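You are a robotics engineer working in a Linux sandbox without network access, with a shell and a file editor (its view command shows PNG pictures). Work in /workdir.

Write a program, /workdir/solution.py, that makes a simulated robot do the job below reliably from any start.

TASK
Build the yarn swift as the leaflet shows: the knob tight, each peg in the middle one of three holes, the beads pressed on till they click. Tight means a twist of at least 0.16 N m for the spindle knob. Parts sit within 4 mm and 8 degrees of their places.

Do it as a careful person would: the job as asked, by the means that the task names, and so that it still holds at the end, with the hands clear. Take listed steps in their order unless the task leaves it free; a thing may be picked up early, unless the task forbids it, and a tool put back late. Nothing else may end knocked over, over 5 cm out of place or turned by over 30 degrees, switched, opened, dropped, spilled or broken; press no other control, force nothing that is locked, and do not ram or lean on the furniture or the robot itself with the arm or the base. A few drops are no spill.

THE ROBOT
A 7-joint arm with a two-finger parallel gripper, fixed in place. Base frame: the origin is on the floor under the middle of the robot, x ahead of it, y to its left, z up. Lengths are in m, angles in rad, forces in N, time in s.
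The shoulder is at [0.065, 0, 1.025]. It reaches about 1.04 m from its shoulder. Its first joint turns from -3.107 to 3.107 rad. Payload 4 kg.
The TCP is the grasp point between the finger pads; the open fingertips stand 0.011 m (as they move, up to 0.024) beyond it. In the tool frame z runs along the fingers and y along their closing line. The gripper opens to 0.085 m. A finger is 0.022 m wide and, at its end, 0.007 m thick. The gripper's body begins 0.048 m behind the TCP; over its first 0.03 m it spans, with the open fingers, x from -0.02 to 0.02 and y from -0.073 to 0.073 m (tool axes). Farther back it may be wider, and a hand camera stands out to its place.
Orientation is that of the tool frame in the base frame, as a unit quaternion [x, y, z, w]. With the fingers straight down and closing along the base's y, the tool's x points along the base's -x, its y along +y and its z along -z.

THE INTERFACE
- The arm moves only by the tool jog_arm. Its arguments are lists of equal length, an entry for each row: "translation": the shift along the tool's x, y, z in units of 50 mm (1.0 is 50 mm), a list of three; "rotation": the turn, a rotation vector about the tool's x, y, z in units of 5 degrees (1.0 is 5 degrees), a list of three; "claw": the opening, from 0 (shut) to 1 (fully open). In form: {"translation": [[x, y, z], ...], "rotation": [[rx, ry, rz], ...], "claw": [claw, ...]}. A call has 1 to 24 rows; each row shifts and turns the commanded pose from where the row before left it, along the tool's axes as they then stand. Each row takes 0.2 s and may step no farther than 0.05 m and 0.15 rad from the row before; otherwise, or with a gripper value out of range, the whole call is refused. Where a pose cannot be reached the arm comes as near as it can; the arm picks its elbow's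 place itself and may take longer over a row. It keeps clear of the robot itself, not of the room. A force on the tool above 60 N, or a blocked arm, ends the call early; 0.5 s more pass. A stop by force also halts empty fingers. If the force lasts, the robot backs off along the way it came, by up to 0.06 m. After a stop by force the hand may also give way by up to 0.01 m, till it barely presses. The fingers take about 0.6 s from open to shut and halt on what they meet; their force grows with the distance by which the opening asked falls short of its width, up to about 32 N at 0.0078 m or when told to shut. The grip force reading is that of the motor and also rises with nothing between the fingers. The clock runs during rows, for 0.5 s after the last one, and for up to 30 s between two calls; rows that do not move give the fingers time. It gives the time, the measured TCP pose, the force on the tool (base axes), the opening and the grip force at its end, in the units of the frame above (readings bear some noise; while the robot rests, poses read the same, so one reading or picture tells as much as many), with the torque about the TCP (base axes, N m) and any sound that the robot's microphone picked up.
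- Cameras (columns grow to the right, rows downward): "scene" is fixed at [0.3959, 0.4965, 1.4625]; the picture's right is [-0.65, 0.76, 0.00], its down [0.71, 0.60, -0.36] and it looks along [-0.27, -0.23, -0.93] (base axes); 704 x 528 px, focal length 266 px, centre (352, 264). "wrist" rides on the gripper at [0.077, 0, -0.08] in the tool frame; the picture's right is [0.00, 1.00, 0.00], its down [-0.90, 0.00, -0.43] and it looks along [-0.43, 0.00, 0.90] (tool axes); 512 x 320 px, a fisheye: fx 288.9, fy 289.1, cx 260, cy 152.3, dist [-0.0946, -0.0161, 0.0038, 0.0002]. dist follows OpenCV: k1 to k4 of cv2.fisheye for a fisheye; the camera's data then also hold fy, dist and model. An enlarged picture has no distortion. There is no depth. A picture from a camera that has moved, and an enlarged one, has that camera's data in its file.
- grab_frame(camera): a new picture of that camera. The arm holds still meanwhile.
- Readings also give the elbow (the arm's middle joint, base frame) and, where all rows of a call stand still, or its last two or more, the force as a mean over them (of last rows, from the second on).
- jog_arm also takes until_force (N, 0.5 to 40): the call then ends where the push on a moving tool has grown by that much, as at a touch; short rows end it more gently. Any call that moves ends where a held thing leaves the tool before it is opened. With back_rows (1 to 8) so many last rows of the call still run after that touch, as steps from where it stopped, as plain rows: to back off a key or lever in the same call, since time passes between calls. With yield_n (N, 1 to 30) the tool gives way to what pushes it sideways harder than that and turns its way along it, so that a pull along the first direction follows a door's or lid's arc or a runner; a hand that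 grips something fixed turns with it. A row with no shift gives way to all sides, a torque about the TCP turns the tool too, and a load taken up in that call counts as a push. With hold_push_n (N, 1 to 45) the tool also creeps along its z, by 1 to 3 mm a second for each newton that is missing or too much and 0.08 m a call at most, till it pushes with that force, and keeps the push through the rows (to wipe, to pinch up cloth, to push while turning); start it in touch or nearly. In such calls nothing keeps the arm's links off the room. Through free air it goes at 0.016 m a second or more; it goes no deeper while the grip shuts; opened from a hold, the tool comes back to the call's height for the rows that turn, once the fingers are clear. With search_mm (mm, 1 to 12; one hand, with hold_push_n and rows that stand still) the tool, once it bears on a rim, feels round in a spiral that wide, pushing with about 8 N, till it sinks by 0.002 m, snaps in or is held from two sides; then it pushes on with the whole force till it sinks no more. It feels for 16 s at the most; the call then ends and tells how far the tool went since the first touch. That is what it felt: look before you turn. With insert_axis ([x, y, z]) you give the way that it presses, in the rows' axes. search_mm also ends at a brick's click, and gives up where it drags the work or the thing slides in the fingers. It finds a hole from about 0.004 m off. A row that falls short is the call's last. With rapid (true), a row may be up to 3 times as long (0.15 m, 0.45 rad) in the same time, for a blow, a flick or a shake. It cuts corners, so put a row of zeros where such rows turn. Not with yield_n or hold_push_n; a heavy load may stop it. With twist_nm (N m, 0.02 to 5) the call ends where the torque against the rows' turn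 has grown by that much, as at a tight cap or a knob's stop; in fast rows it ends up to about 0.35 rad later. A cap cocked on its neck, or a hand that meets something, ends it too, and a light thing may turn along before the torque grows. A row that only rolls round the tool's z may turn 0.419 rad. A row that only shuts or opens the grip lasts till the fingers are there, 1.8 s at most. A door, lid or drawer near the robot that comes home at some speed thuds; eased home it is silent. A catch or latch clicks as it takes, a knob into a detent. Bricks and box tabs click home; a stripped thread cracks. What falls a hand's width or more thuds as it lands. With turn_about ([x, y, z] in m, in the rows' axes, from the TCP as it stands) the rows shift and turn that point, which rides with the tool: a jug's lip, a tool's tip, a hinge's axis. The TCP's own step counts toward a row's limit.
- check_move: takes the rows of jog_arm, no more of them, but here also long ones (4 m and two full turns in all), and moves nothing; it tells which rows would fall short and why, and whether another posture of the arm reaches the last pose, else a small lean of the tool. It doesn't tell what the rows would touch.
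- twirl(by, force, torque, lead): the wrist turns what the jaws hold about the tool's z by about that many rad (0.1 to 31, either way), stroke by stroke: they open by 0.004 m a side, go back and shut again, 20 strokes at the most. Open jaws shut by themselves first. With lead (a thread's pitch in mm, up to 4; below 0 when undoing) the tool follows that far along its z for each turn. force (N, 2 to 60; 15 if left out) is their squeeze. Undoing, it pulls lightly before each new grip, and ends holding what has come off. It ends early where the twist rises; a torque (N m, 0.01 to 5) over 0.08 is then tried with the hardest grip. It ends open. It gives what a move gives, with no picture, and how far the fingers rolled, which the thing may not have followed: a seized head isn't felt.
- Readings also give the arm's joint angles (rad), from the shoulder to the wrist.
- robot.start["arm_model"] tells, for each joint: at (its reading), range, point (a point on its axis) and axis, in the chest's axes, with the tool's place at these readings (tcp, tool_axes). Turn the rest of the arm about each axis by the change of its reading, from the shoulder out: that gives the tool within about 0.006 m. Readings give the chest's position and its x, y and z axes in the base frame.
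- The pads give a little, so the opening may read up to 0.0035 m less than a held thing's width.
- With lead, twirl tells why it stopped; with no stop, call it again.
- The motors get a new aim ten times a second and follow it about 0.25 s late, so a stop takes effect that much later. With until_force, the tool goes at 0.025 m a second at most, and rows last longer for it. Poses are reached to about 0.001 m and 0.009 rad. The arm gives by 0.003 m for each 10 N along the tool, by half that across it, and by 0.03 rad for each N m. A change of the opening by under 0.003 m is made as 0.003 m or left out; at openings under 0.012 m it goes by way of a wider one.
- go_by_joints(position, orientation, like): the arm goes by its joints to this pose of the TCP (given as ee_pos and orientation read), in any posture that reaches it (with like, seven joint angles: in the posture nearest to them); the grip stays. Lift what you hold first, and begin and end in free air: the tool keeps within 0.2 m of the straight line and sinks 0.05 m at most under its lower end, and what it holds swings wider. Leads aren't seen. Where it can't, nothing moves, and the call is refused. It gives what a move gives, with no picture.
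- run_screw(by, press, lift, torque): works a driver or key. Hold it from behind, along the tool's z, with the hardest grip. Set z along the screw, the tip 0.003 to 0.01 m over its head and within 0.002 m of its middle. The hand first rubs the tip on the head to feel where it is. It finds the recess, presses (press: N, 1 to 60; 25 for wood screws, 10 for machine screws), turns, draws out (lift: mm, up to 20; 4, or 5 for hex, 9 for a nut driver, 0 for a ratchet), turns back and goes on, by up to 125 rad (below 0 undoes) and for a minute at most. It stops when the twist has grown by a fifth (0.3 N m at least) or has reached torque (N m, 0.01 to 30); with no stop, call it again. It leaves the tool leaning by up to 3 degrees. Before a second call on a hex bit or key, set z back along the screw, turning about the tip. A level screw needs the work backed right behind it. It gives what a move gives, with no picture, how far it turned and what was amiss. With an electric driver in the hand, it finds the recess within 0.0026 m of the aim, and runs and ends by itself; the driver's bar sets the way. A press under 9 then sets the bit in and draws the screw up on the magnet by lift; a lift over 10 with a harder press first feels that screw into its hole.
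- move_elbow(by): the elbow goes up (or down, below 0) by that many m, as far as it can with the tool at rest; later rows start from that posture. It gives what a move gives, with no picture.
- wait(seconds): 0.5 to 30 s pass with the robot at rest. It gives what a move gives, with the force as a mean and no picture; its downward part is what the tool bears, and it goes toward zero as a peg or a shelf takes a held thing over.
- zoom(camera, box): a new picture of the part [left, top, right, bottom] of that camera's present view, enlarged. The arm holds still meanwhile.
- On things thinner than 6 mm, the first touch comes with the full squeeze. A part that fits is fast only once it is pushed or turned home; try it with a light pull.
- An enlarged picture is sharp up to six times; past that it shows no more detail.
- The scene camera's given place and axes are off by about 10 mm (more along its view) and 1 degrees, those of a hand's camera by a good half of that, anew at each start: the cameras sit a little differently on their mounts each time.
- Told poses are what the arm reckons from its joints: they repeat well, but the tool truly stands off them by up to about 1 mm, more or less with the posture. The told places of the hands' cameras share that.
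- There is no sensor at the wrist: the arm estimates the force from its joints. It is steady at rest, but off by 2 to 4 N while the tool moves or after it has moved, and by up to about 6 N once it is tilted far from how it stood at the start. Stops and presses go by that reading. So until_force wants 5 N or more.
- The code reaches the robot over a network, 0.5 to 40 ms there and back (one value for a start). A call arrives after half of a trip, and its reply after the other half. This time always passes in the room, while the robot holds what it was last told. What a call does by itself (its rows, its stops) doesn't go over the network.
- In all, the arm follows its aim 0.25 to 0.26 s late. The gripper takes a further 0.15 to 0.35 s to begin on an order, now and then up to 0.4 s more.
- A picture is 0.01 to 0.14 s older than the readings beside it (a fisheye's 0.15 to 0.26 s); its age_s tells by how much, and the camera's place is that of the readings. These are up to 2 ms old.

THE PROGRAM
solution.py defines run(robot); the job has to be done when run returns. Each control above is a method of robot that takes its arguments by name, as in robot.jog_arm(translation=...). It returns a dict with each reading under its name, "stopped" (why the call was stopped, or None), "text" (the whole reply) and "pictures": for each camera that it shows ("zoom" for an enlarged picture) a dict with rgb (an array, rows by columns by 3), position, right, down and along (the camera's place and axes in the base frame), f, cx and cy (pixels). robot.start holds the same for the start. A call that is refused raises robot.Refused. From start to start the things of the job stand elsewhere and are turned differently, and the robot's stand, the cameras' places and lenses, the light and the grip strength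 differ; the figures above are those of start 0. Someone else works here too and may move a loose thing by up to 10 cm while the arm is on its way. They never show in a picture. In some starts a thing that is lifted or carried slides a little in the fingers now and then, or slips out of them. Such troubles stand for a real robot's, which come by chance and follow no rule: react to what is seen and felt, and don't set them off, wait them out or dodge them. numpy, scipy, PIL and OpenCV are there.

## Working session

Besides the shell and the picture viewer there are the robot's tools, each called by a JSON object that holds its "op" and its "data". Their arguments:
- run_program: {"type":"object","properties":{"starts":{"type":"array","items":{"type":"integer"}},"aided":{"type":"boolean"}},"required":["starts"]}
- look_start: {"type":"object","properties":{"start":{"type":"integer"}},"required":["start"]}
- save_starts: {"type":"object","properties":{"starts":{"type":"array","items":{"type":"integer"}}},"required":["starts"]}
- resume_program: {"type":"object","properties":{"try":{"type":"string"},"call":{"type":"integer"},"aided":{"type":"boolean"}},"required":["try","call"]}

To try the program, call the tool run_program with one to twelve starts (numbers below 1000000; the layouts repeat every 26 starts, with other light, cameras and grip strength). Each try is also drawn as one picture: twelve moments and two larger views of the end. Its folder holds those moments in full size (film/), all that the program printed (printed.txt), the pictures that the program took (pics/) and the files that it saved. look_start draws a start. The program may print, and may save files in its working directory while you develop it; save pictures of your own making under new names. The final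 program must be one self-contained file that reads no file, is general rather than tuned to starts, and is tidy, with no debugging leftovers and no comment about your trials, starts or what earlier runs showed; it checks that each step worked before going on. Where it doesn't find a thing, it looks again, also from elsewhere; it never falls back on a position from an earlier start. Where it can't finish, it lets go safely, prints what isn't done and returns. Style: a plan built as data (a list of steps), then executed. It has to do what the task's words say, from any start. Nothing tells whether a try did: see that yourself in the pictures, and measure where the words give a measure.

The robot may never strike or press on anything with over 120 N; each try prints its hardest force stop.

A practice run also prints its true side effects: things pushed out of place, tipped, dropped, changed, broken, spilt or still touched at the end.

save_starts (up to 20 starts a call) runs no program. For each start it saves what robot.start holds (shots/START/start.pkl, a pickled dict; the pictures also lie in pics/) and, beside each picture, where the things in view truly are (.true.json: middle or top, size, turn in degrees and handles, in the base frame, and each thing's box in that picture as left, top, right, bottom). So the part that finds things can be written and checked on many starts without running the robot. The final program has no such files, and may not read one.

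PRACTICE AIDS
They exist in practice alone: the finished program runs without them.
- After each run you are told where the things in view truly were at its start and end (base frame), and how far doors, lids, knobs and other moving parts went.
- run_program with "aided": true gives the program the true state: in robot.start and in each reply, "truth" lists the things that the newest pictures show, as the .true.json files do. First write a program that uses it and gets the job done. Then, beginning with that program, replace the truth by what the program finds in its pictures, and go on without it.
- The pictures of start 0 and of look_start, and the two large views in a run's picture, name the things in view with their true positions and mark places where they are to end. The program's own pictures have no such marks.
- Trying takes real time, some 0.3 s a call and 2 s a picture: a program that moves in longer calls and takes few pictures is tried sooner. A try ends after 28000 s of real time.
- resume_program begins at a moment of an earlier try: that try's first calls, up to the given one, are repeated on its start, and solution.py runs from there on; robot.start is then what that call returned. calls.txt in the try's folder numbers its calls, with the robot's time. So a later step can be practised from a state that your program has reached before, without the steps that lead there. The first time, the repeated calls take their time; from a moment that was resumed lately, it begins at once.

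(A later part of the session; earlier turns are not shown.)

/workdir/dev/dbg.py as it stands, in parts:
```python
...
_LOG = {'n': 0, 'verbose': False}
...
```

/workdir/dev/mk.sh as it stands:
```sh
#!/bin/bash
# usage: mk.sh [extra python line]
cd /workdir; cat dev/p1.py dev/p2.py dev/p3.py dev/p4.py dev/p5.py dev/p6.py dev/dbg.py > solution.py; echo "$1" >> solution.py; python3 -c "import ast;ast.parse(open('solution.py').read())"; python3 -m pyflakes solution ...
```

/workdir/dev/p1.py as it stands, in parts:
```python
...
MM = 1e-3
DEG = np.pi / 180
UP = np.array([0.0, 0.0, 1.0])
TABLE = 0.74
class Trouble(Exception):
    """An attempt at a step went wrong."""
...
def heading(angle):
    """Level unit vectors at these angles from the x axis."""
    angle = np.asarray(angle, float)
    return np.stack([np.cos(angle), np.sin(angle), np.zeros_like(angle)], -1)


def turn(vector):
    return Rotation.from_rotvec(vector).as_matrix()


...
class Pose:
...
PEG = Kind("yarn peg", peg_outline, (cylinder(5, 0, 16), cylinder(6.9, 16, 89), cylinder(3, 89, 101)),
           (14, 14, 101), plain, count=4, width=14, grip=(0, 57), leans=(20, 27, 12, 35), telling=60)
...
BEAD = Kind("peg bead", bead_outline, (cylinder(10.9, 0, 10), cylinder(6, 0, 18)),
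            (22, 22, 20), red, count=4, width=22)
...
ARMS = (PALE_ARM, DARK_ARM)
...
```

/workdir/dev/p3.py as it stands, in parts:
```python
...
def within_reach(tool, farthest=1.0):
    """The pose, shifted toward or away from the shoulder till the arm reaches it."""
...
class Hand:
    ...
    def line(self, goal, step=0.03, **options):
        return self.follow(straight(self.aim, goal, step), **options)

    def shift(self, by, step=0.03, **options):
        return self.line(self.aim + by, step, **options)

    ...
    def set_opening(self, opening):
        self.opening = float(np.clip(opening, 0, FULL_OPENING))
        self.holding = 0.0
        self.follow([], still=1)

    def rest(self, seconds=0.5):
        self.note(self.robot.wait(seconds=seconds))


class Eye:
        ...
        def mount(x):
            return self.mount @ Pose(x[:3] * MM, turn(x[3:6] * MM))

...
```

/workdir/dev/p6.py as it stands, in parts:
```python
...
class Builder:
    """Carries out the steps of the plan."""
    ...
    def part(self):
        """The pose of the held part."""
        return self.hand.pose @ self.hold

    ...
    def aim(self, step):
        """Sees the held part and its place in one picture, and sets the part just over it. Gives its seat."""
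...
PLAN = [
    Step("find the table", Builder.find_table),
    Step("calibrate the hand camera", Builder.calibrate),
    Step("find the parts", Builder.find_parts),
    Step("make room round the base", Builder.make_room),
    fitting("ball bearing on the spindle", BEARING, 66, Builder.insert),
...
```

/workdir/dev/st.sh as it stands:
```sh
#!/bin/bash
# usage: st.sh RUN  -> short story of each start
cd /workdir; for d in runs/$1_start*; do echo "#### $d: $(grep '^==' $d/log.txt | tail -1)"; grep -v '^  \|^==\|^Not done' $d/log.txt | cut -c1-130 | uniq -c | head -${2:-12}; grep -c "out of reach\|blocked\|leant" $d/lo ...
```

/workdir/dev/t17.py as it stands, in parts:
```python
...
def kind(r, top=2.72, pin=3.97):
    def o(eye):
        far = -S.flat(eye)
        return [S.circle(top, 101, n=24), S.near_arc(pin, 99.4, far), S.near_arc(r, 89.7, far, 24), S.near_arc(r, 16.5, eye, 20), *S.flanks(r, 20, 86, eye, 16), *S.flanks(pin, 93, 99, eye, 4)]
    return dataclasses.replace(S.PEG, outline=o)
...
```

View /workdir/tmp/m.jpg

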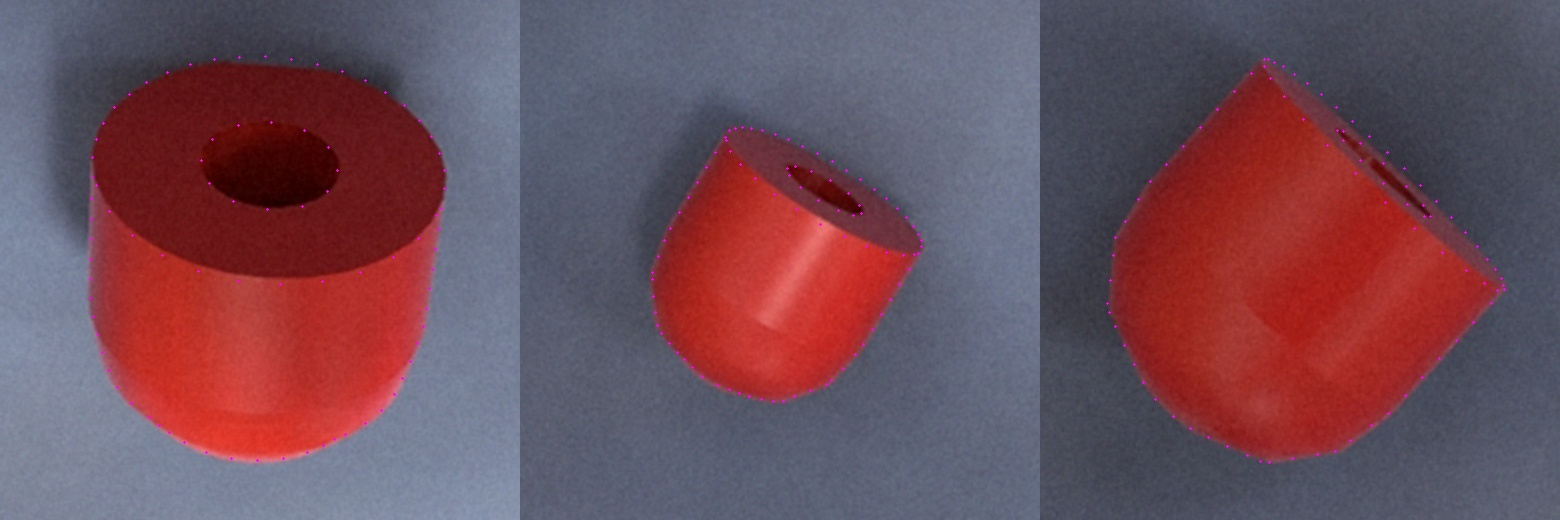

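```bash
cd /workdir; cat >> dev/dbg.py <<'E'

_fe = Builder.fetch
def _fetch(b, step):
    _fe(b, step)
    if not _LOG.get('drops'): return
    if 'rng' not in _LOG:
        rng = _LOG['rng'] = np.random.default_rng(int(abs(b.eye.mount.p[0]) * 1e7) + _LOG['drops'])
        F = [s for s in PLAN if s.action is Builder.fit]
        pools = [[s for s in F if s.kind is PEG], [s for s in F if s.kind is BEAD], [s for s in F if s.kind not in (PEG, BEAD)]]
        _LOG['todrop'] = [p[rng.integers(len(p))] for p in pools]
    if step in _LOG['todrop']:
        _LOG['todrop'].remove(step); rng = _LOG['rng']; h = b.hand
        small = step.kind not in (PEG, BEAD)
        rise = rng.uniform(.0, .03 if step.kind in ARMS else .1)
        h.shift((rise + .06 * (step.kind is PEG)) * UP, .01)
        ang = rng.uniform(0, 2 * np.pi); tilt = (rng.uniform(0, 6) if small else rng.uniform(10, 35)) * DEG * (step.kind not in ARMS)
        sh = rng.uniform(0, .05 if step.kind is PEG else .01) * heading(rng.uniform(0, 2 * np.pi))
        h.line(within_reach(Pose(h.aim.p + sh, turn(tilt * heading(ang)) @ h.aim.R)), .01)
        print('DEV drop', step.title, 'from', (b.part.p - TABLE * UP) / MM, 'tilt %.0f' % (tilt / DEG))
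        h.set_opening(h.width + .02); h.rest(2); h.set_opening(0)
        T = b.robot.grab_frame(camera='scene').get('truth', [])
        for t in T:
            if t['name'] == step.kind.name and (t['tilt'] > 5 or step.kind.count == 1): print('DEV   landed', t['centre'], 'tilt', t['tilt'], 'yaw', t['yaw'])
        raise Trouble('dev slip')
Builder.fetch = _fetch
E
dev/mk.sh "_LOG['verbose']=True; _LOG['drops']=1"
```

```text
(no output)
```

{"op": "run_program", "data": {"starts": [0,1,2,3,4,6,7,8,9,10,11,12], "aided": true}}

```text
start 0: the program ran to its end; ended at 1833 s after 1316 calls; force stops 0; side effects: none; picture: runs/047_start0/film.png
truly, at the start (base frame, m): swift base middle [0.361, 0.499, 0.794], turned 44.0 degrees; ball bearing middle [0.427, 0.255, 0.745], turned 151.0 degrees; thrust washer middle [0.475, 0.172, 0.744], turned 26.0 degrees; brass collar middle [0.431, 0.381, 0.746], turned -102.0 degrees; pale arm middle [0.242, 0.42, 0.751], turned -42.0 degrees; dark arm middle [0.168, 0.381, 0.751], turned -42.0 degrees; yarn peg middle [0.571, 0.198, 0.795], turned 159.0 degrees; yarn rest disc middle [0.28, 0.619, 0.745], turned 57.0 degrees; yarn peg middle [0.589, 0.245, 0.795], turned 159.0 degrees; yarn rest disc middle [0.183, 0.705, 0.745], turned -26.0 degrees; yarn peg middle [0.618, 0.18, 0.795], turned 159.0 degrees; yarn rest disc middle [0.233, 0.546, 0.745], turned 42.0 degrees; yarn peg middle [0.636, 0.227, 0.795], turned 159.0 degrees; yarn rest disc middle [0.074, 0.616, 0.745], turned -55.0 degrees; spindle knob middle [0.485, 0.331, 0.749], turned -41.0 degrees; peg bead middle [0.154, 0.608, 0.75], turned 49.0 degrees
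truly, at the end (base frame, m): swift base middle [0.362, 0.499, 0.794], turned 44.0 degrees; brass collar middle [0.362, 0.5, 0.83], turned 168.0 degrees; pale arm middle [0.362, 0.499, 0.813], turned -179.0 degrees; dark arm middle [0.362, 0.499, 0.813], turned -90.0 degrees; yarn peg middle [0.502, 0.501, 0.857], turned -127.0 degrees; yarn rest disc middle [0.362, 0.36, 0.829], turned 146.0 degrees; yarn peg middle [0.361, 0.639, 0.857], turned -158.0 degrees; yarn rest disc middle [0.223, 0.497, 0.829], turned -16.0 degrees; yarn peg middle [0.363, 0.36, 0.857], turned -87.0 degrees; yarn rest disc middle [0.361, 0.639, 0.829], turned 87.0 degrees; yarn peg middle [0.222, 0.498, 0.857], turned -126.0 degrees; yarn rest disc middle [0.501, 0.501, 0.829], turned -41.0 degrees; spindle knob middle [0.362, 0.499, 0.846], turned -29.0 degrees; peg bead middle [0.363, 0.36, 0.909], turned 64.0 degrees; peg bead middle [0.222, 0.498, 0.909], turned -148.0 degrees; peg bead middle [0.502, 0.501, 0.909], turned -115.0 degrees
check the discs and beads: the hand doesn't get to its place
check the discs and beads: the hand doesn't get to its place
check the discs and beads: the hand doesn't get to its place
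check the discs and beads: the hand doesn't get to its place
check the discs and beads: the hand doesn't get to its place
check the discs and beads: the hand doesn't get to its place
check the discs and beads: the hand doesn't get to its place
check the discs and beads: the hand doesn't get to its place

start 1: the program ran to its end; ended at 474 s after 390 calls; force stops 0; side effects: none; picture: runs/047_start1/film.png
truly, at the start (base frame, m): swift base middle [0.504, 0.515, 0.794], turned -47.0 degrees; ball bearing middle [0.67, 0.431, 0.745], turned -62.0 degrees; thrust washer middle [0.796, 0.108, 0.744], turned -116.0 degrees; brass collar middle [0.71, 0.258, 0.746], turned -153.0 degrees; pale arm middle [0.411, 0.383, 0.751], turned -50.0 degrees; dark arm middle [0.308, 0.359, 0.751], turned -41.0 degrees; yarn peg middle [0.547, 0.106, 0.795], turned 157.0 degrees; yarn rest disc middle [0.055, 0.641, 0.745], turned -79.0 degrees; yarn peg middle [0.566, 0.152, 0.795], turned 157.0 degrees; yarn rest disc middle [0.372, 0.676, 0.745], turned -34.0 degrees; yarn peg middle [0.593, 0.087, 0.795], turned 157.0 degrees; yarn rest disc middle [0.265, 0.845, 0.745], turned -80.0 degrees; yarn peg middle [0.612, 0.133, 0.795], turned 157.0 degrees; yarn rest disc middle [0.43, 0.627, 0.745], turned -44.0 degrees; spindle knob middle [0.619, 0.352, 0.749], turned 80.0 degrees; peg bead middle [0.356, 0.564, 0.75], turned -90.0 degrees
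truly, at the end (base frame, m): swift base middle [0.502, 0.477, 0.794], turned -45.0 degrees; thrust washer middle [0.502, 0.478, 0.797], turned -79.0 degrees; brass collar middle [0.71, 0.258, 0.746], turned -153.0 degrees; pale arm middle [0.431, 0.399, 0.755], turned -50.0 degrees; dark arm middle [0.308, 0.359, 0.751], turned -41.0 degrees; yarn peg middle [0.547, 0.106, 0.795], turned 157.0 degrees; yarn rest disc middle [0.055, 0.641, 0.745], turned -79.0 degrees; yarn peg middle [0.566, 0.152, 0.795], turned 157.0 degrees; yarn rest disc middle [0.372, 0.676, 0.745], turned -34.0 degrees; yarn peg middle [0.593, 0.087, 0.795], turned 157.0 degrees; yarn rest disc middle [0.265, 0.845, 0.745], turned -80.0 degrees; yarn peg middle [0.612, 0.133, 0.795], turned 157.0 degrees; yarn rest disc middle [0.43, 0.627, 0.745], turned -44.0 degrees; spindle knob middle [0.619, 0.352, 0.749], turned 80.0 degrees; peg bead middle [0.356, 0.564, 0.75], turned -90.0 degrees; peg bead middle [0.239, 0.572, 0.75], turned -4.0 degrees
DEV drop pale arm, notch up from [411.15 383.47  59.9 ] tilt 0
DEV   landed [0.431, 0.399, 0.755] tilt 90 yaw -50.0
pale arm, notch up: dev slip
pale arm, notch up: the pale arm is nowhere to be seen

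start 2: the program ran to its end; ended at 1558 s after 1043 calls; force stops 0; side effects: none; picture: runs/047_start2/film.png
truly, at the start (base frame, m): swift base middle [0.56, 0.428, 0.794], turned -52.0 degrees; ball bearing middle [0.79, 0.265, 0.745], turned -112.0 degrees; thrust washer middle [0.549, 0.128, 0.744], turned 176.0 degrees; brass collar middle [0.742, 0.03, 0.746], turned 85.0 degrees; pale arm middle [0.409, 0.397, 0.751], turned -47.0 degrees; dark arm middle [0.329, 0.379, 0.751], turned -50.0 degrees; yarn peg middle [0.663, 0.15, 0.795], turned 133.0 degrees; yarn rest disc middle [0.293, 0.777, 0.745], turned -23.0 degrees; yarn peg middle [0.699, 0.184, 0.795], turned 133.0 degrees; yarn rest disc middle [0.168, 0.729, 0.745], turned 98.0 degrees; yarn peg middle [0.697, 0.113, 0.795], turned 133.0 degrees; yarn rest disc middle [0.249, 0.586, 0.745], turned -120.0 degrees; yarn peg middle [0.734, 0.148, 0.795], turned 133.0 degrees; yarn rest disc middle [0.42, 0.635, 0.745], turned -18.0 degrees; spindle knob middle [0.611, 0.216, 0.749], turned 113.0 degrees; peg bead middle [0.462, 0.544, 0.75], turned 32.0 degrees
truly, at the end (base frame, m): swift base middle [0.561, 0.429, 0.794], turned -52.0 degrees; brass collar middle [0.561, 0.428, 0.83], turned 110.0 degrees; pale arm middle [0.561, 0.429, 0.813], turned 174.0 degrees; dark arm middle [0.561, 0.428, 0.813], turned -96.0 degrees; yarn peg middle [0.7, 0.414, 0.857], turned 112.0 degrees; yarn rest disc middle [0.547, 0.29, 0.829], turned -81.0 degrees; yarn peg middle [0.546, 0.29, 0.857], turned -51.0 degrees; yarn rest disc middle [0.576, 0.568, 0.829], turned 107.0 degrees; yarn peg middle [0.576, 0.567, 0.857], turned -159.0 degrees; yarn rest disc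 middle [0.7, 0.414, 0.829], turned 173.0 degrees; yarn peg middle [0.422, 0.443, 0.857], turned -128.0 degrees; yarn rest disc middle [0.422, 0.443, 0.829], turned 7.0 degrees; spindle knob middle [0.561, 0.429, 0.846], turned 131.0 degrees; peg bead middle [0.422, 0.443, 0.909], turned 57.0 degrees; peg bead middle [0.522, 0.564, 0.751], turned 67.0 degrees; peg bead middle [0.7, 0.414, 0.909], turned -115.0 degrees
bead 4 on its peg: the fingers couldn't get at the peg bead
bead 4 on its peg: the fingers couldn't get at the peg bead
bead 4 on its peg: the fingers couldn't get at the peg bead
bead 4 on its peg: the fingers couldn't get at the peg bead
bead 4 on its peg: the fingers couldn't get at the peg bead
bead 4 on its peg: the fingers couldn't get at the peg bead
bead 4 on its peg: the fingers couldn't get at the peg bead
bead 4 on its peg: the fingers couldn't get at the peg bead

start 3: the program ran to its end; ended at 963 s after 622 calls; force stops 0; side effects: sw peg4 on the floor; picture: runs/047_start3/film.png
truly, at the start (base frame, m): swift base middle [0.565, 0.261, 0.794], turned -53.0 degrees; ball bearing middle [0.811, 0.08, 0.745], turned -50.0 degrees; thrust washer middle [0.759, 0.139, 0.744], turned 20.0 degrees; brass collar middle [0.805, -0.022, 0.746], turned 142.0 degrees; pale arm middle [0.484, 0.159, 0.751], turned -46.0 degrees; dark arm middle [0.453, 0.101, 0.751], turned -45.0 degrees; yarn peg middle [0.665, -0.049, 0.795], turned 100.0 degrees; yarn rest disc middle [0.358, 0.423, 0.745], turned 128.0 degrees; yarn peg middle [0.714, -0.04, 0.795], turned 100.0 degrees; yarn rest disc middle [0.444, 0.33, 0.745], turned 177.0 degrees; yarn peg middle [0.674, -0.098, 0.795], turned 100.0 degrees; yarn rest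 disc middle [0.178, 0.4, 0.745], turned 134.0 degrees; yarn peg middle [0.723, -0.09, 0.795], turned 100.0 degrees; yarn rest disc middle [0.275, 0.372, 0.745], turned 111.0 degrees; spindle knob middle [0.627, 0.109, 0.749], turned 80.0 degrees; peg bead middle [0.503, 0.37, 0.75], turned -96.0 degrees
truly, at the end (base frame, m): swift base middle [0.565, 0.261, 0.794], turned -53.0 degrees; brass collar middle [0.565, 0.261, 0.83], turned -146.0 degrees; pale arm middle [0.566, 0.262, 0.813], turned -13.0 degrees; dark arm middle [0.566, 0.262, 0.813], turned 77.0 degrees; yarn peg middle [0.703, 0.231, 0.857], turned 102.0 degrees; yarn rest disc middle [0.358, 0.423, 0.745], turned 128.0 degrees; yarn peg middle [0.429, 0.293, 0.857], turned -167.0 degrees; yarn rest disc middle [0.458, 0.44, 0.745], turned -168.0 degrees; yarn peg middle [0.597, 0.398, 0.857], turned -168.0 degrees; yarn rest disc middle [0.178, 0.4, 0.745], turned 134.0 degrees; yarn rest disc middle [0.275, 0.372, 0.745], turned 111.0 degrees; spindle knob middle [0.565, 0.261, 0.846], turned 89.0 degrees; peg bead middle [0.503, 0.37, 0.75], turned -96.0 degrees; peg bead middle [0.481, 0.519, 0.75], turned 40.0 degrees; peg bead middle [0.438, 0.549, 0.75], turned -9.0 degrees; peg bead middle [0.307, 0.571, 0.75], turned -75.0 degrees
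ball bearing on the spindle: the part slipped out of the fingers
ball bearing on the spindle: the ball bearing doesn't go on
DEV drop peg 4 in its middle hole from [ 739.58 -100.79  185.1 ] tilt 26
DEV   landed [0.545, -0.183, 0.007] tilt 90 yaw -114.0
peg 4 in its middle hole: dev slip
peg 4 in its middle hole: the yarn peg is nowhere to be seen

start 4: the program ran to its end; ended at 343 s after 291 calls; force stops 0; side effects: sw race is still touched; picture: runs/047_start4/film.png
truly, at the start (base frame, m): swift base middle [0.517, 0.55, 0.794], turned 38.0 degrees; ball bearing middle [0.675, 0.048, 0.745], turned 83.0 degrees; thrust washer middle [0.645, 0.423, 0.744], turned -6.0 degrees; brass collar middle [0.578, 0.363, 0.746], turned 10.0 degrees; pale arm middle [0.424, 0.414, 0.751], turned -46.0 degrees; dark arm middle [0.361, 0.365, 0.751], turned -51.0 degrees; yarn peg middle [0.573, 0.146, 0.795], turned 152.0 degrees; yarn rest disc middle [0.197, 0.557, 0.745], turned -109.0 degrees; yarn peg middle [0.596, 0.19, 0.795], turned 152.0 degrees; yarn rest disc middle [0.069, 0.8, 0.745], turned -29.0 degrees; yarn peg middle [0.616, 0.122, 0.795], turned 152.0 degrees; yarn rest disc middle [0.322, 0.639, 0.745], turned -107.0 degrees; yarn peg middle [0.64, 0.166, 0.795], turned 152.0 degrees; yarn rest disc middle [0.415, 0.688, 0.745], turned 166.0 degrees; spindle knob middle [0.717, 0.32, 0.749], turned 150.0 degrees; peg bead middle [0.377, 0.605, 0.75], turned -36.0 degrees
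truly, at the end (base frame, m): swift base middle [0.488, 0.541, 0.794], turned 31.0 degrees; ball bearing middle [0.674, 0.051, 0.779], turned 110.0 degrees; thrust washer middle [0.645, 0.423, 0.744], turned -6.0 degrees; brass collar middle [0.578, 0.363, 0.746], turned 10.0 degrees; pale arm middle [0.424, 0.414, 0.751], turned -46.0 degrees; dark arm middle [0.361, 0.365, 0.751], turned -51.0 degrees; yarn peg middle [0.573, 0.146, 0.795], turned 152.0 degrees; yarn rest disc middle [0.197, 0.557, 0.745], turned -109.0 degrees; yarn peg middle [0.596, 0.19, 0.795], turned 152.0 degrees; yarn rest disc middle [0.069, 0.8, 0.745], turned -29.0 degrees; yarn peg middle [0.616, 0.122, 0.795], turned 152.0 degrees; yarn rest disc middle [0.322, 0.639, 0.745], turned -107.0 degrees; yarn peg middle [0.64, 0.166, 0.795], turned 152.0 degrees; yarn rest disc middle [0.415, 0.688, 0.745], turned 166.0 degrees; spindle knob middle [0.666, 0.28, 0.749], turned 141.0 degrees; peg bead middle [0.377, 0.605, 0.75], turned -36.0 degrees
make room round the base: the base isn't where it was
DEV drop ball bearing on the spindle from [675.26  38.78 120.68] tilt 5
DEV   landed [0.674, 0.051, 0.745] tilt 0 yaw 110.0
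ball bearing on the spindle: dev slip
Traceback (most recent call last):
IndexError: list index out of range

start 6: the program ran to its end; ended at 1190 s after 818 calls; force stops 0; side effects: none; picture: runs/047_start6/film.png
truly, at the start (base frame, m): swift base middle [0.522, 0.51, 0.794], turned -135.0 degrees; ball bearing middle [0.734, 0.31, 0.745], turned 92.0 degrees; thrust washer middle [0.781, 0.155, 0.744], turned -133.0 degrees; brass collar middle [0.448, 0.383, 0.746], turned -68.0 degrees; pale arm middle [0.337, 0.395, 0.751], turned -47.0 degrees; dark arm middle [0.22, 0.389, 0.751], turned 136.0 degrees; yarn peg middle [0.55, 0.125, 0.795], turned 126.0 degrees; yarn rest disc middle [0.137, 0.57, 0.745], turned -86.0 degrees; yarn peg middle [0.591, 0.155, 0.795], turned 126.0 degrees; yarn rest disc middle [0.059, 0.755, 0.745], turned -108.0 degrees; yarn peg middle [0.58, 0.085, 0.795], turned 126.0 degrees; yarn rest disc middle [0.335, 0.608, 0.745], turned -57.0 degrees; yarn peg middle [0.62, 0.114, 0.795], turned 126.0 degrees; yarn rest disc middle [0.101, 0.674, 0.745], turned 174.0 degrees; spindle knob middle [0.528, 0.349, 0.749], turned 57.0 degrees; peg bead middle [0.368, 0.463, 0.75], turned -174.0 degrees
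truly, at the end (base frame, m): swift base middle [0.522, 0.51, 0.794], turned -135.0 degrees; thrust washer middle [0.522, 0.51, 0.797], turned -105.0 degrees; brass collar middle [0.523, 0.51, 0.83], turned -56.0 degrees; pale arm middle [0.523, 0.511, 0.813], turned 178.0 degrees; dark arm middle [0.523, 0.511, 0.813], turned 88.0 degrees; yarn peg middle [0.663, 0.505, 0.857], turned 133.0 degrees; yarn rest disc middle [0.137, 0.57, 0.745], turned -86.0 degrees; yarn peg middle [0.528, 0.651, 0.857], turned -117.0 degrees; yarn rest disc middle [0.059, 0.755, 0.745], turned -108.0 degrees; yarn peg middle [0.583, -0.03, 0.747], turned -110.0 degrees; yarn rest disc middle [0.026, 0.616, 0.745], turned -18.0 degrees; yarn peg middle [0.383, 0.516, 0.857], turned -146.0 degrees; yarn rest disc middle [0.101, 0.674, 0.745], turned 174.0 degrees; spindle knob middle [0.522, 0.51, 0.846], turned 97.0 degrees; peg bead middle [0.368, 0.463, 0.75], turned -174.0 degrees; peg bead middle [0.266, 0.66, 0.75], turned -20.0 degrees
ball bearing on the spindle: the ball bearing doesn't go on
DEV drop knob, screwed tight from [620.24 308.13  86.36] tilt 5
DEV   landed [0.644, 0.324, 0.749] tilt 0 yaw 56.0
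knob, screwed tight: dev slip
DEV drop peg 2 in its middle hole from [552.33  79.12 191.25] tilt 15
DEV   landed [0.583, -0.03, 0.747] tilt 90 yaw -110.0
peg 2 in its middle hole: dev slip
peg 4 in its middle hole: the yarn peg is nowhere to be seen

start 7: the program ran to its end; ended at 1662 s after 1067 calls; force stops 0; side effects: none; picture: runs/047_start7/film.png
truly, at the start (base frame, m): swift base middle [0.426, 0.441, 0.794], turned 138.0 degrees; ball bearing middle [0.58, 0.309, 0.745], turned 54.0 degrees; thrust washer middle [0.753, 0.094, 0.744], turned 95.0 degrees; brass collar middle [0.495, 0.346, 0.746], turned -138.0 degrees; pale arm middle [0.249, 0.435, 0.751], turned -49.0 degrees; dark arm middle [0.26, 0.308, 0.751], turned -46.0 degrees; yarn peg middle [0.463, 0.098, 0.795], turned 148.0 degrees; yarn rest disc middle [0.212, 0.66, 0.745], turned 92.0 degrees; yarn peg middle [0.49, 0.141, 0.795], turned 148.0 degrees; yarn rest disc middle [0.315, 0.612, 0.745], turned 127.0 degrees; yarn peg middle [0.506, 0.072, 0.795], turned 148.0 degrees; yarn rest disc middle [0.015, 0.579, 0.745], turned -168.0 degrees; yarn peg middle [0.532, 0.114, 0.795], turned 148.0 degrees; yarn rest disc middle [0.064, 0.636, 0.745], turned 136.0 degrees; spindle knob middle [0.655, 0.255, 0.749], turned 33.0 degrees; peg bead middle [0.349, 0.534, 0.75], turned 115.0 degrees
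truly, at the end (base frame, m): swift base middle [0.417, 0.433, 0.794], turned 136.0 degrees; brass collar middle [0.417, 0.433, 0.83], turned 122.0 degrees; pale arm middle [0.417, 0.433, 0.813], turned 168.0 degrees; dark arm middle [0.418, 0.433, 0.813], turned -102.0 degrees; yarn peg middle [0.554, 0.404, 0.857], turned -129.0 degrees; yarn rest disc middle [0.389, 0.297, 0.829], turned 94.0 degrees; yarn peg middle [0.281, 0.462, 0.857], turned -148.0 degrees; yarn rest disc middle [0.281, 0.462, 0.829], turned 145.0 degrees; yarn peg middle [0.446, 0.57, 0.857], turned -131.0 degrees; yarn rest disc middle [0.554, 0.404, 0.829], turned -178.0 degrees; yarn peg middle [0.389, 0.297, 0.857], turned -177.0 degrees; yarn rest disc middle [0.446, 0.57, 0.829], turned 140.0 degrees; spindle knob middle [0.417, 0.433, 0.846], turned 66.0 degrees; peg bead middle [0.446, 0.57, 0.909], turned 118.0 degrees; peg bead middle [0.281, 0.462, 0.909], turned 121.0 degrees; peg bead middle [0.389, 0.297, 0.909], turned -130.0 degrees
brass collar on the arms: the brass collar isn't where it was
DEV drop peg 4 in its middle hole from [544.81  75.85 125.29] tilt 25
DEV   landed [0.618, 0.047, 0.747] tilt 90 yaw -118.0
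peg 4 in its middle hole: dev slip
DEV drop bead 1 on its peg from [106.43 704.93  88.25] tilt 34
bead 1 on its peg: dev slip
bead 1 on its peg: the part slipped out of the fingers
The yarn swift is built.

start 8: the program ran to its end; ended at 243 s after 205 calls; force stops 0; side effects: sw race is still touched; picture: runs/047_start8/film.png
truly, at the start (base frame, m): swift base middle [0.386, 0.553, 0.794], turned -124.0 degrees; ball bearing middle [0.408, 0.291, 0.745], turned -7.0 degrees; thrust washer middle [0.639, -0.057, 0.744], turned 167.0 degrees; brass collar middle [0.447, 0.117, 0.746], turned -123.0 degrees; pale arm middle [0.609, 0.283, 0.751], turned -34.0 degrees; dark arm middle [0.209, 0.263, 0.751], turned -48.0 degrees; yarn peg middle [0.485, 0.049, 0.795], turned 129.0 degrees; yarn rest disc middle [0.199, 0.478, 0.745], turned -121.0 degrees; yarn peg middle [0.524, 0.08, 0.795], turned 129.0 degrees; yarn rest disc middle [0.109, 0.524, 0.745], turned -99.0 degrees; yarn peg middle [0.517, 0.01, 0.795], turned 129.0 degrees; yarn rest disc middle [0.141, 0.61, 0.745], turned 38.0 degrees; yarn peg middle [0.556, 0.041, 0.795], turned 129.0 degrees; yarn rest disc middle [0.028, 0.592, 0.745], turned 135.0 degrees; spindle knob middle [0.337, 0.257, 0.749], turned 76.0 degrees; peg bead middle [0.288, 0.405, 0.75], turned 69.0 degrees
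truly, at the end (base frame, m): swift base middle [0.316, 0.553, 0.794], turned -124.0 degrees; ball bearing middle [0.408, 0.29, 0.779], turned -7.0 degrees; thrust washer middle [0.639, -0.057, 0.744], turned 167.0 degrees; brass collar middle [0.447, 0.117, 0.746], turned -123.0 degrees; pale arm middle [0.609, 0.283, 0.751], turned -34.0 degrees; dark arm middle [0.209, 0.263, 0.751], turned -48.0 degrees; yarn peg middle [0.485, 0.049, 0.795], turned 129.0 degrees; yarn rest disc middle [0.199, 0.478, 0.745], turned -121.0 degrees; yarn peg middle [0.524, 0.08, 0.795], turned 129.0 degrees; yarn rest disc middle [0.109, 0.524, 0.745], turned -99.0 degrees; yarn peg middle [0.517, 0.01, 0.795], turned 129.0 degrees; yarn rest disc middle [0.141, 0.61, 0.745], turned 38.0 degrees; yarn peg middle [0.556, 0.041, 0.795], turned 129.0 degrees; yarn rest disc middle [0.028, 0.592, 0.745], turned 135.0 degrees; spindle knob middle [0.337, 0.257, 0.749], turned 76.0 degrees; peg bead middle [0.288, 0.405, 0.75], turned 69.0 degrees
Traceback (most recent call last):
IndexError: list index out of range

start 9: the program ran to its end; ended at 271 s after 246 calls; force stops 0; side effects: none; picture: runs/047_start9/film.png
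truly, at the start (base frame, m): swift base middle [0.355, 0.51, 0.794], turned 24.0 degrees; ball bearing middle [0.643, 0.162, 0.745], turned -27.0 degrees; thrust washer middle [0.567, 0.031, 0.744], turned -84.0 degrees; brass collar middle [0.619, 0.443, 0.746], turned -14.0 degrees; pale arm middle [0.269, 0.385, 0.751], turned -44.0 degrees; dark arm middle [0.23, 0.309, 0.751], turned -45.0 degrees; yarn peg middle [0.435, 0.198, 0.795], turned 138.0 degrees; yarn rest disc middle [0.14, 0.788, 0.745], turned 150.0 degrees; yarn peg middle [0.468, 0.235, 0.795], turned 138.0 degrees; yarn rest disc middle [0.209, 0.693, 0.745], turned -36.0 degrees; yarn peg middle [0.472, 0.165, 0.795], turned 138.0 degrees; yarn rest disc middle [-0.041, 0.761, 0.745], turned -156.0 degrees; yarn peg middle [0.505, 0.202, 0.795], turned 138.0 degrees; yarn rest disc middle [0.088, 0.551, 0.745], turned -38.0 degrees; spindle knob middle [0.603, 0.231, 0.749], turned -143.0 degrees; peg bead middle [0.398, 0.327, 0.75], turned 76.0 degrees
truly, at the end (base frame, m): swift base middle [0.355, 0.51, 0.794], turned 24.0 degrees; ball bearing middle [0.643, 0.162, 0.745], turned -27.0 degrees; thrust washer middle [0.567, 0.031, 0.744], turned -84.0 degrees; brass collar middle [0.619, 0.443, 0.746], turned -14.0 degrees; pale arm middle [0.269, 0.385, 0.751], turned -44.0 degrees; dark arm middle [0.23, 0.309, 0.751], turned -45.0 degrees; yarn peg middle [0.435, 0.198, 0.795], turned 138.0 degrees; yarn rest disc middle [0.14, 0.788, 0.745], turned 150.0 degrees; yarn peg middle [0.468, 0.235, 0.795], turned 138.0 degrees; yarn rest disc middle [0.209, 0.693, 0.745], turned -36.0 degrees; yarn peg middle [0.472, 0.165, 0.795], turned 138.0 degrees; yarn rest disc middle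 [-0.041, 0.761, 0.745], turned -156.0 degrees; yarn peg middle [0.505, 0.202, 0.795], turned 138.0 degrees; yarn rest disc middle [0.088, 0.551, 0.745], turned -38.0 degrees; spindle knob middle [0.603, 0.231, 0.749], turned -143.0 degrees; peg bead middle [0.398, 0.327, 0.75], turned 76.0 degrees
find the parts: not found: yarn rest disc

start 10: the program ran to its end; ended at 1710 s after 1129 calls; force stops 0; side effects: none; picture: runs/047_start10/film.png
truly, at the start (base frame, m): swift base middle [0.344, 0.568, 0.794], turned -40.0 degrees; ball bearing middle [0.463, 0.102, 0.745], turned 147.0 degrees; thrust washer middle [0.488, 0.319, 0.744], turned 173.0 degrees; brass collar middle [0.531, 0.443, 0.746], turned -122.0 degrees; pale arm middle [0.251, 0.424, 0.751], turned -39.0 degrees; dark arm middle [0.139, 0.406, 0.751], turned -47.0 degrees; yarn peg middle [0.492, 0.177, 0.795], turned 149.0 degrees; yarn rest disc middle [0.105, 0.678, 0.745], turned -54.0 degrees; yarn peg middle [0.518, 0.22, 0.795], turned 149.0 degrees; yarn rest disc middle [0.005, 0.645, 0.745], turned -40.0 degrees; yarn peg middle [0.535, 0.151, 0.795], turned 149.0 degrees; yarn rest disc middle [0.212, 0.614, 0.745], turned 41.0 degrees; yarn peg middle [0.561, 0.194, 0.795], turned 149.0 degrees; yarn rest disc middle [-0.104, 0.657, 0.745], turned 150.0 degrees; spindle knob middle [0.414, 0.366, 0.749], turned 26.0 degrees; peg bead middle [0.397, 0.441, 0.75], turned 141.0 degrees
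truly, at the end (base frame, m): swift base middle [0.322, 0.56, 0.794], turned -43.0 degrees; brass collar middle [0.322, 0.56, 0.83], turned -98.0 degrees; pale arm middle [0.323, 0.561, 0.813], turned -170.0 degrees; dark arm middle [0.323, 0.561, 0.813], turned -79.0 degrees; yarn peg middle [0.46, 0.586, 0.857], turned 144.0 degrees; yarn rest disc middle [0.185, 0.536, 0.829], turned -29.0 degrees; yarn peg middle [0.185, 0.536, 0.857], turned -125.0 degrees; yarn rest disc middle [0.296, 0.698, 0.829], turned -36.0 degrees; yarn peg middle [0.296, 0.698, 0.857], turned -125.0 degrees; yarn rest disc middle [0.461, 0.585, 0.829], turned 67.0 degrees; yarn peg middle [0.349, 0.423, 0.857], turned -137.0 degrees; yarn rest disc middle [0.348, 0.424, 0.829], turned -152.0 degrees; spindle knob middle [0.322, 0.56, 0.846], turned 89.0 degrees; peg bead middle [0.185, 0.536, 0.909], turned 91.0 degrees; peg bead middle [0.424, 0.232, 0.751], turned -37.0 degrees; peg bead middle [0.46, 0.586, 0.909], turned -147.0 degrees
bead 4 on its peg: the peg bead doesn't go on
bead 4 on its peg: the hand doesn't get to its place
bead 4 on its peg: the hand doesn't get to its place
bead 4 on its peg: the peg bead doesn't go on
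bead 4 on its peg: the peg bead doesn't go on
bead 4 on its peg: the hand doesn't get to its place
bead 4 on its peg: the peg bead doesn't go on
bead 4 on its peg: the hand doesn't get to its place

start 11: the program ran to its end; ended at 1809 s after 1188 calls; force stops 0; side effects: none; picture: runs/047_start11/film.png
truly, at the start (base frame, m): swift base middle [0.428, 0.535, 0.794], turned -132.0 degrees; ball bearing middle [0.534, 0.465, 0.745], turned -77.0 degrees; thrust washer middle [0.652, 0.206, 0.744], turned 12.0 degrees; brass collar middle [0.598, 0.292, 0.746], turned -80.0 degrees; pale arm middle [0.273, 0.406, 0.751], turned -46.0 degrees; dark arm middle [0.242, 0.322, 0.751], turned -49.0 degrees; yarn peg middle [0.507, 0.103, 0.795], turned 129.0 degrees; yarn rest disc middle [0.131, 0.633, 0.745], turned -168.0 degrees; yarn peg middle [0.546, 0.134, 0.795], turned 129.0 degrees; yarn rest disc middle [-0.015, 0.612, 0.745], turned 138.0 degrees; yarn peg middle [0.538, 0.064, 0.795], turned 129.0 degrees; yarn rest disc middle [-0.002, 0.753, 0.745], turned -150.0 degrees; yarn peg middle [0.577, 0.095, 0.795], turned 129.0 degrees; yarn rest disc middle [0.174, 0.812, 0.745], turned 92.0 degrees; spindle knob middle [0.456, 0.317, 0.749], turned -30.0 degrees; peg bead middle [0.312, 0.619, 0.75], turned -46.0 degrees
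truly, at the end (base frame, m): swift base middle [0.429, 0.535, 0.794], turned -132.0 degrees; brass collar middle [0.429, 0.536, 0.83], turned -60.0 degrees; pale arm middle [0.428, 0.536, 0.813], turned 171.0 degrees; dark arm middle [0.428, 0.536, 0.813], turned -98.0 degrees; yarn peg middle [0.566, 0.515, 0.857], turned 127.0 degrees; yarn rest disc middle [0.448, 0.675, 0.829], turned 99.0 degrees; yarn peg middle [0.409, 0.397, 0.857], turned -89.0 degrees; yarn rest disc middle [0.567, 0.515, 0.829], turned 38.0 degrees; yarn peg middle [0.448, 0.674, 0.857], turned -147.0 degrees; yarn rest disc middle [0.41, 0.398, 0.829], turned 97.0 degrees; yarn peg middle [0.29, 0.557, 0.857], turned -137.0 degrees; yarn rest disc middle [0.29, 0.557, 0.829], turned -25.0 degrees; spindle knob middle [0.429, 0.535, 0.846], turned 2.0 degrees; peg bead middle [0.409, 0.397, 0.909], turned 109.0 degrees; peg bead middle [0.448, 0.674, 0.909], turned 43.0 degrees; peg bead middle [0.29, 0.557, 0.909], turned -61.0 degrees
DEV drop disc 3 over its peg from [175.51 811.47  57.59] tilt 2
disc 3 over its peg: dev slip
DEV drop bead 2 on its peg from [301.35 622.76 131.54] tilt 24
DEV   landed [0.366, 0.458, 0.751] tilt 88 yaw -87.0
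bead 2 on its peg: dev slip
bead 4 on its peg: the fingers couldn't get at the peg bead
bead 4 on its peg: the fingers couldn't get at the peg bead
The yarn swift is built.

start 12: the program ran to its end; ended at 1184 s after 825 calls; force stops 0; side effects: none; picture: runs/047_start12/film.png
truly, at the start (base frame, m): swift base middle [0.387, 0.585, 0.794], turned -53.0 degrees; ball bearing middle [0.412, 0.363, 0.745], turned -116.0 degrees; thrust washer middle [0.685, 0.307, 0.744], turned 171.0 degrees; brass collar middle [0.371, 0.422, 0.746], turned 63.0 degrees; pale arm middle [0.246, 0.406, 0.751], turned -45.0 degrees; dark arm middle [0.274, 0.284, 0.751], turned -43.0 degrees; yarn peg middle [0.581, 0.036, 0.795], turned 171.0 degrees; yarn rest disc middle [0.033, 0.648, 0.745], turned -132.0 degrees; yarn peg middle [0.589, 0.085, 0.795], turned 171.0 degrees; yarn rest disc middle [0.202, 0.739, 0.745], turned 113.0 degrees; yarn peg middle [0.63, 0.028, 0.795], turned 171.0 degrees; yarn rest disc middle [0.11, 0.628, 0.745], turned -52.0 degrees; yarn peg middle [0.639, 0.077, 0.795], turned 171.0 degrees; yarn rest disc middle [0.024, 0.545, 0.745], turned -115.0 degrees; spindle knob middle [0.564, 0.299, 0.749], turned -42.0 degrees; peg bead middle [0.304, 0.437, 0.75], turned 37.0 degrees
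truly, at the end (base frame, m): swift base middle [0.388, 0.583, 0.794], turned -55.0 degrees; thrust washer middle [0.388, 0.584, 0.797], turned -156.0 degrees; brass collar middle [0.388, 0.584, 0.83], turned 92.0 degrees; pale arm middle [0.388, 0.583, 0.813], turned 165.0 degrees; dark arm middle [0.388, 0.583, 0.813], turned 76.0 degrees; yarn peg middle [0.695, 0.056, 0.757], turned -54.0 degrees; yarn rest disc middle [0.033, 0.648, 0.745], turned -132.0 degrees; yarn peg middle [0.523, 0.548, 0.857], turned -99.0 degrees; yarn rest disc middle [0.202, 0.739, 0.745], turned 113.0 degrees; yarn peg middle [0.423, 0.719, 0.857], turned -129.0 degrees; yarn rest disc middle [0.11, 0.628, 0.745], turned -52.0 degrees; yarn peg middle [0.252, 0.619, 0.857], turned -114.0 degrees; yarn rest disc middle [0.024, 0.545, 0.745], turned -115.0 degrees; spindle knob middle [0.388, 0.583, 0.846], turned -28.0 degrees; peg bead middle [0.304, 0.437, 0.75], turned 37.0 degrees; peg bead middle [0.298, 0.49, 0.75], turned 37.0 degrees
peg 4 in its middle hole: the fingers couldn't get at the yarn peg
peg 4 in its middle hole: the fingers couldn't get at the yarn peg
peg 4 in its middle hole: the fingers couldn't get at the yarn peg
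peg 4 in its middle hole: the fingers couldn't get at the yarn peg
peg 4 in its middle hole: the fingers couldn't get at the yarn peg
peg 4 in its middle hole: the fingers couldn't get at the yarn peg
peg 4 in its middle hole: the fingers couldn't get at the yarn peg
peg 4 in its middle hole: the fingers couldn't get at the yarn peg
```

```bash
cd /workdir; dev/st.sh 047 16; for s in 4 8; do echo "=== $s"; grep -A25 Traceback runs/047_start$s/log.txt | cut -c1-160; done
```

```text
#### runs/047_start0: == check the discs and beads  t=1812
      1 calibrate the hand camera: too few views of the disc
      1 DEV drop peg 2 in its middle hole from [624.87 178.69 124.09] tilt 30
      1 DEV   landed [0.729, 0.153, 0.747] tilt 90 yaw -134.0
      1 peg 2 in its middle hole: dev slip
      1 DEV drop disc 4 over its peg from [286.29 613.67 110.27] tilt 4
      1 DEV   landed [0.311, 0.587, 0.745] tilt 180 yaw 25.0
      1 disc 4 over its peg: dev slip
      1 DEV drop bead 1 on its peg from [143.89 610.54  66.92] tilt 33
      1 DEV   landed [0.166, 0.606, 0.751] tilt 88 yaw -89.0
      1 bead 1 on its peg: dev slip
      8 check the discs and beads: the hand doesn't get to its place
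   reach-or-block lines: 144
#### runs/047_start1: == pale arm, notch up  t=338
      1 DEV drop pale arm, notch up from [411.15 383.47  59.9 ] tilt 0
      1 DEV   landed [0.431, 0.399, 0.755] tilt 90 yaw -50.0
      1 pale arm, notch up: dev slip
      1 pale arm, notch up: the pale arm is nowhere to be seen
   reach-or-block lines: 0
#### runs/047_start10: == bead 4 on its peg  t=1658
      1 DEV drop peg 4 in its middle hole from [605.21 204.33 145.07] tilt 18
      1 DEV   landed [0.65, 0.084, 0.747] tilt 90 yaw 162.0
      1 peg 4 in its middle hole: dev slip
      1 DEV drop disc 4 over its peg from [-103.53  655.3   121.77] tilt 5
      1 DEV   landed [-0.142, 0.683, 0.745] tilt 180 yaw -28.0
      1 disc 4 over its peg: dev slip
      1 bead 3 on its peg: the fingers missed the peg bead
      1 bead 3 on its peg: the peg bead has been moved
      1 DEV drop bead 3 on its peg from [ 22.06 631.45  87.53] tilt 17
      1 bead 3 on its peg: dev slip
      1 bead 4 on its peg: the peg bead doesn't go on
      2 bead 4 on its peg: the hand doesn't get to its place
      2 bead 4 on its peg: the peg bead doesn't go on
      1 bead 4 on its peg: the hand doesn't get to its place
      1 bead 4 on its peg: the peg bead doesn't go on
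      1 bead 4 on its peg: the hand doesn't get to its place
   reach-or-block lines: 55
#### runs/047_start11: == hand clear  t=1806
      1 DEV drop peg 3 in its middle hole from [606.93 158.25 134.97] tilt 33
      1 DEV   landed [0.445, 0.321, 0.747] tilt 90 yaw 109.0
      1 peg 3 in its middle hole: dev slip
      1 peg 4 in its middle hole: the fingers couldn't get at the yarn peg
      1 disc 1 over its peg: the fingers missed the yarn rest disc
      1 disc 1 over its peg: the yarn rest disc has been moved
      1 DEV drop disc 3 over its peg from [175.51 811.47  57.59] tilt 2
      1 disc 3 over its peg: dev slip
      1 DEV drop bead 2 on its peg from [301.35 622.76 131.54] tilt 24
      1 DEV   landed [0.366, 0.458, 0.751] tilt 88 yaw -87.0
      1 bead 2 on its peg: dev slip
      2 bead 4 on its peg: the fingers couldn't get at the peg bead
      1 The yarn swift is built.
   reach-or-block lines: 0
#### runs/047_start12: == peg 4 in its middle hole  t=1170
      1 DEV drop dark arm across it, notch down from [273.37 288.04  56.74] tilt 0
      1 DEV   landed [0.275, 0.289, 0.751] tilt 0 yaw -42.0
      1 dark arm across it, notch down: dev slip
      1 DEV drop peg 1 in its middle hole from [547.2   23.71 169.6 ] tilt 23
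      1 DEV   landed [0.695, 0.056, 0.757] tilt 106 yaw -54.0
      1 peg 1 in its middle hole: dev slip
      8 peg 4 in its middle hole: the fingers couldn't get at the yarn peg
   reach-or-block lines: 0
#### runs/047_start2: == bead 4 on its peg  t=1547
      1 ball bearing on the spindle: the ball bearing doesn't go on
      1 DEV drop peg 3 in its middle hole from [697.74 194.24 197.18] tilt 20
      1 DEV   landed [0.607, 0.203, 0.747] tilt 90 yaw 84.0
      1 peg 3 in its middle hole: dev slip
      1 DEV drop disc 4 over its peg from [288.59 774.57  43.34] tilt 6
      1 disc 4 over its peg: dev slip
      1 bead 2 on its peg: the fingers missed the peg bead
      1 bead 2 on its peg: the peg bead has been moved
      1 DEV drop bead 3 on its peg from [346.21 482.06  62.03] tilt 22
      1 DEV   landed [0.522, 0.564, 0.751] tilt 88 yaw 67.0
      1 bead 3 on its peg: dev slip
      8 bead 4 on its peg: the fingers couldn't get at the peg bead
   reach-or-block lines: 0
#### runs/047_start3: == peg 4 in its middle hole  t=867
      1 ball bearing on the spindle: the part slipped out of the fingers
      1 ball bearing on the spindle: the ball bearing doesn't go on
      1 DEV drop peg 4 in its middle hole from [ 739.58 -100.79  185.1 ] tilt 26
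      1 DEV   landed [0.545, -0.183, 0.007] tilt 90 yaw -114.0
      1 peg 4 in its middle hole: dev slip
      1 peg 4 in its middle hole: the yarn peg is nowhere to be seen
   reach-or-block lines: 0
#### runs/047_start4: == ball bearing on the spindle  t=315
      1 make room round the base: the base isn't where it was
      1 DEV drop ball bearing on the spindle from [675.26  38.78 120.68] tilt 5
      1 DEV   landed [0.674, 0.051, 0.745] tilt 0 yaw 110.0
      1 ball bearing on the spindle: dev slip
      1 Traceback (most recent call last):
      1 IndexError: list index out of range
   reach-or-block lines: 0
#### runs/047_start6: == peg 4 in its middle hole  t=1096
      1 calibrate the hand camera: too few views of the disc
      1 ball bearing on the spindle: the ball bearing doesn't go on
      1 DEV drop knob, screwed tight from [620.24 308.13  86.36] tilt 5
      1 DEV   landed [0.644, 0.324, 0.749] tilt 0 yaw 56.0
      1 knob, screwed tight: dev slip
      1 DEV drop peg 2 in its middle hole from [552.33  79.12 191.25] tilt 15
      1 DEV   landed [0.583, -0.03, 0.747] tilt 90 yaw -110.0
      1 peg 2 in its middle hole: dev slip
      1 peg 4 in its middle hole: the yarn peg is nowhere to be seen
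   reach-or-block lines: 0
#### runs/047_start7: == hand clear  t=1657
      1 DEV drop thrust washer on the bearing from [754.29  94.73  81.96] tilt 4
      1 DEV   landed [0.752, 0.092, 0.744] tilt 0 yaw 97.0
      1 thrust washer on the bearing: dev slip
      1 brass collar on the arms: the brass collar isn't where it was
      1 DEV drop peg 4 in its middle hole from [544.81  75.85 125.29] tilt 25
      1 DEV   landed [0.618, 0.047, 0.747] tilt 90 yaw -118.0
      1 peg 4 in its middle hole: dev slip
      1 DEV drop bead 1 on its peg from [106.43 704.93  88.25] tilt 34
      1 bead 1 on its peg: dev slip
      1 bead 1 on its peg: the part slipped out of the fingers
      1 The yarn swift is built.
   reach-or-block lines: 0
#### runs/047_start8: == ball bearing on the spindle  t=216
      1 Traceback (most recent call last):
      1 IndexError: list index out of range
   reach-or-block lines: 0
#### runs/047_start9: == find the parts  t=137
      1 find the parts: not found: yarn rest disc
   reach-or-block lines: 0
=== 4
Traceback (most recent call last):
  File "solution.py", line 2028, in run
    try: _run(robot)
         ~~~~^^^^^^^
  File "solution.py", line 1955, in run
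    builder.attempt(step)
    ~~~~~~~~~~~~~~~^^^^^^
  File "solution.py", line 2011, in _carry
    r = _co(self, step)
  File "solution.py", line 1317, in attempt
    self.done[step] = step.action(self, step)
                      ~~~~~~~~~~~^^^^^^^^^^^^
  File "solution.py", line 1863, in fit
    self.fetch(step)
    ~~~~~~~~~~^^^^^^
  File "solution.py", line 2079, in _fetch
    _fe(b, step)
    ~~~^^^^^^^^^
  File "solution.py", line 1710, in fetch
    if self.seat(step, self.hold)[1] is None:
       ~~~~~~~~~^^^^^^^^^^^^^^^^^
  File "solution.py", line 1682, in seat
    place, carrier = self.place(step), self.carrier(step)[0]
                     ~~~~~~~~~~^^^^^^
  File "solution.py", line 1675, in place
    carrier, mouth = self.carrier(step)
=== 8
Traceback (most recent call last):
  File "solution.py", line 2028, in run
    try: _run(robot)
         ~~~~^^^^^^^
  File "solution.py", line 1955, in run
    builder.attempt(step)
    ~~~~~~~~~~~~~~~^^^^^^
  File "solution.py", line 2011, in _carry
    r = _co(self, step)
  File "solution.py", line 1317, in attempt
    self.done[step] = step.action(self, step)
                      ~~~~~~~~~~~^^^^^^^^^^^^
  File "solution.py", line 1863, in fit
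    self.fetch(step)
    ~~~~~~~~~~^^^^^^
  File "solution.py", line 2079, in _fetch
    _fe(b, step)
    ~~~^^^^^^^^^
  File "solution.py", line 1710, in fetch
    if self.seat(step, self.hold)[1] is None:
       ~~~~~~~~~^^^^^^^^^^^^^^^^^
  File "solution.py", line 1682, in seat
    place, carrier = self.place(step), self.carrier(step)[0]
                     ~~~~~~~~~~^^^^^^
  File "solution.py", line 1675, in place
    carrier, mouth = self.carrier(step)
```

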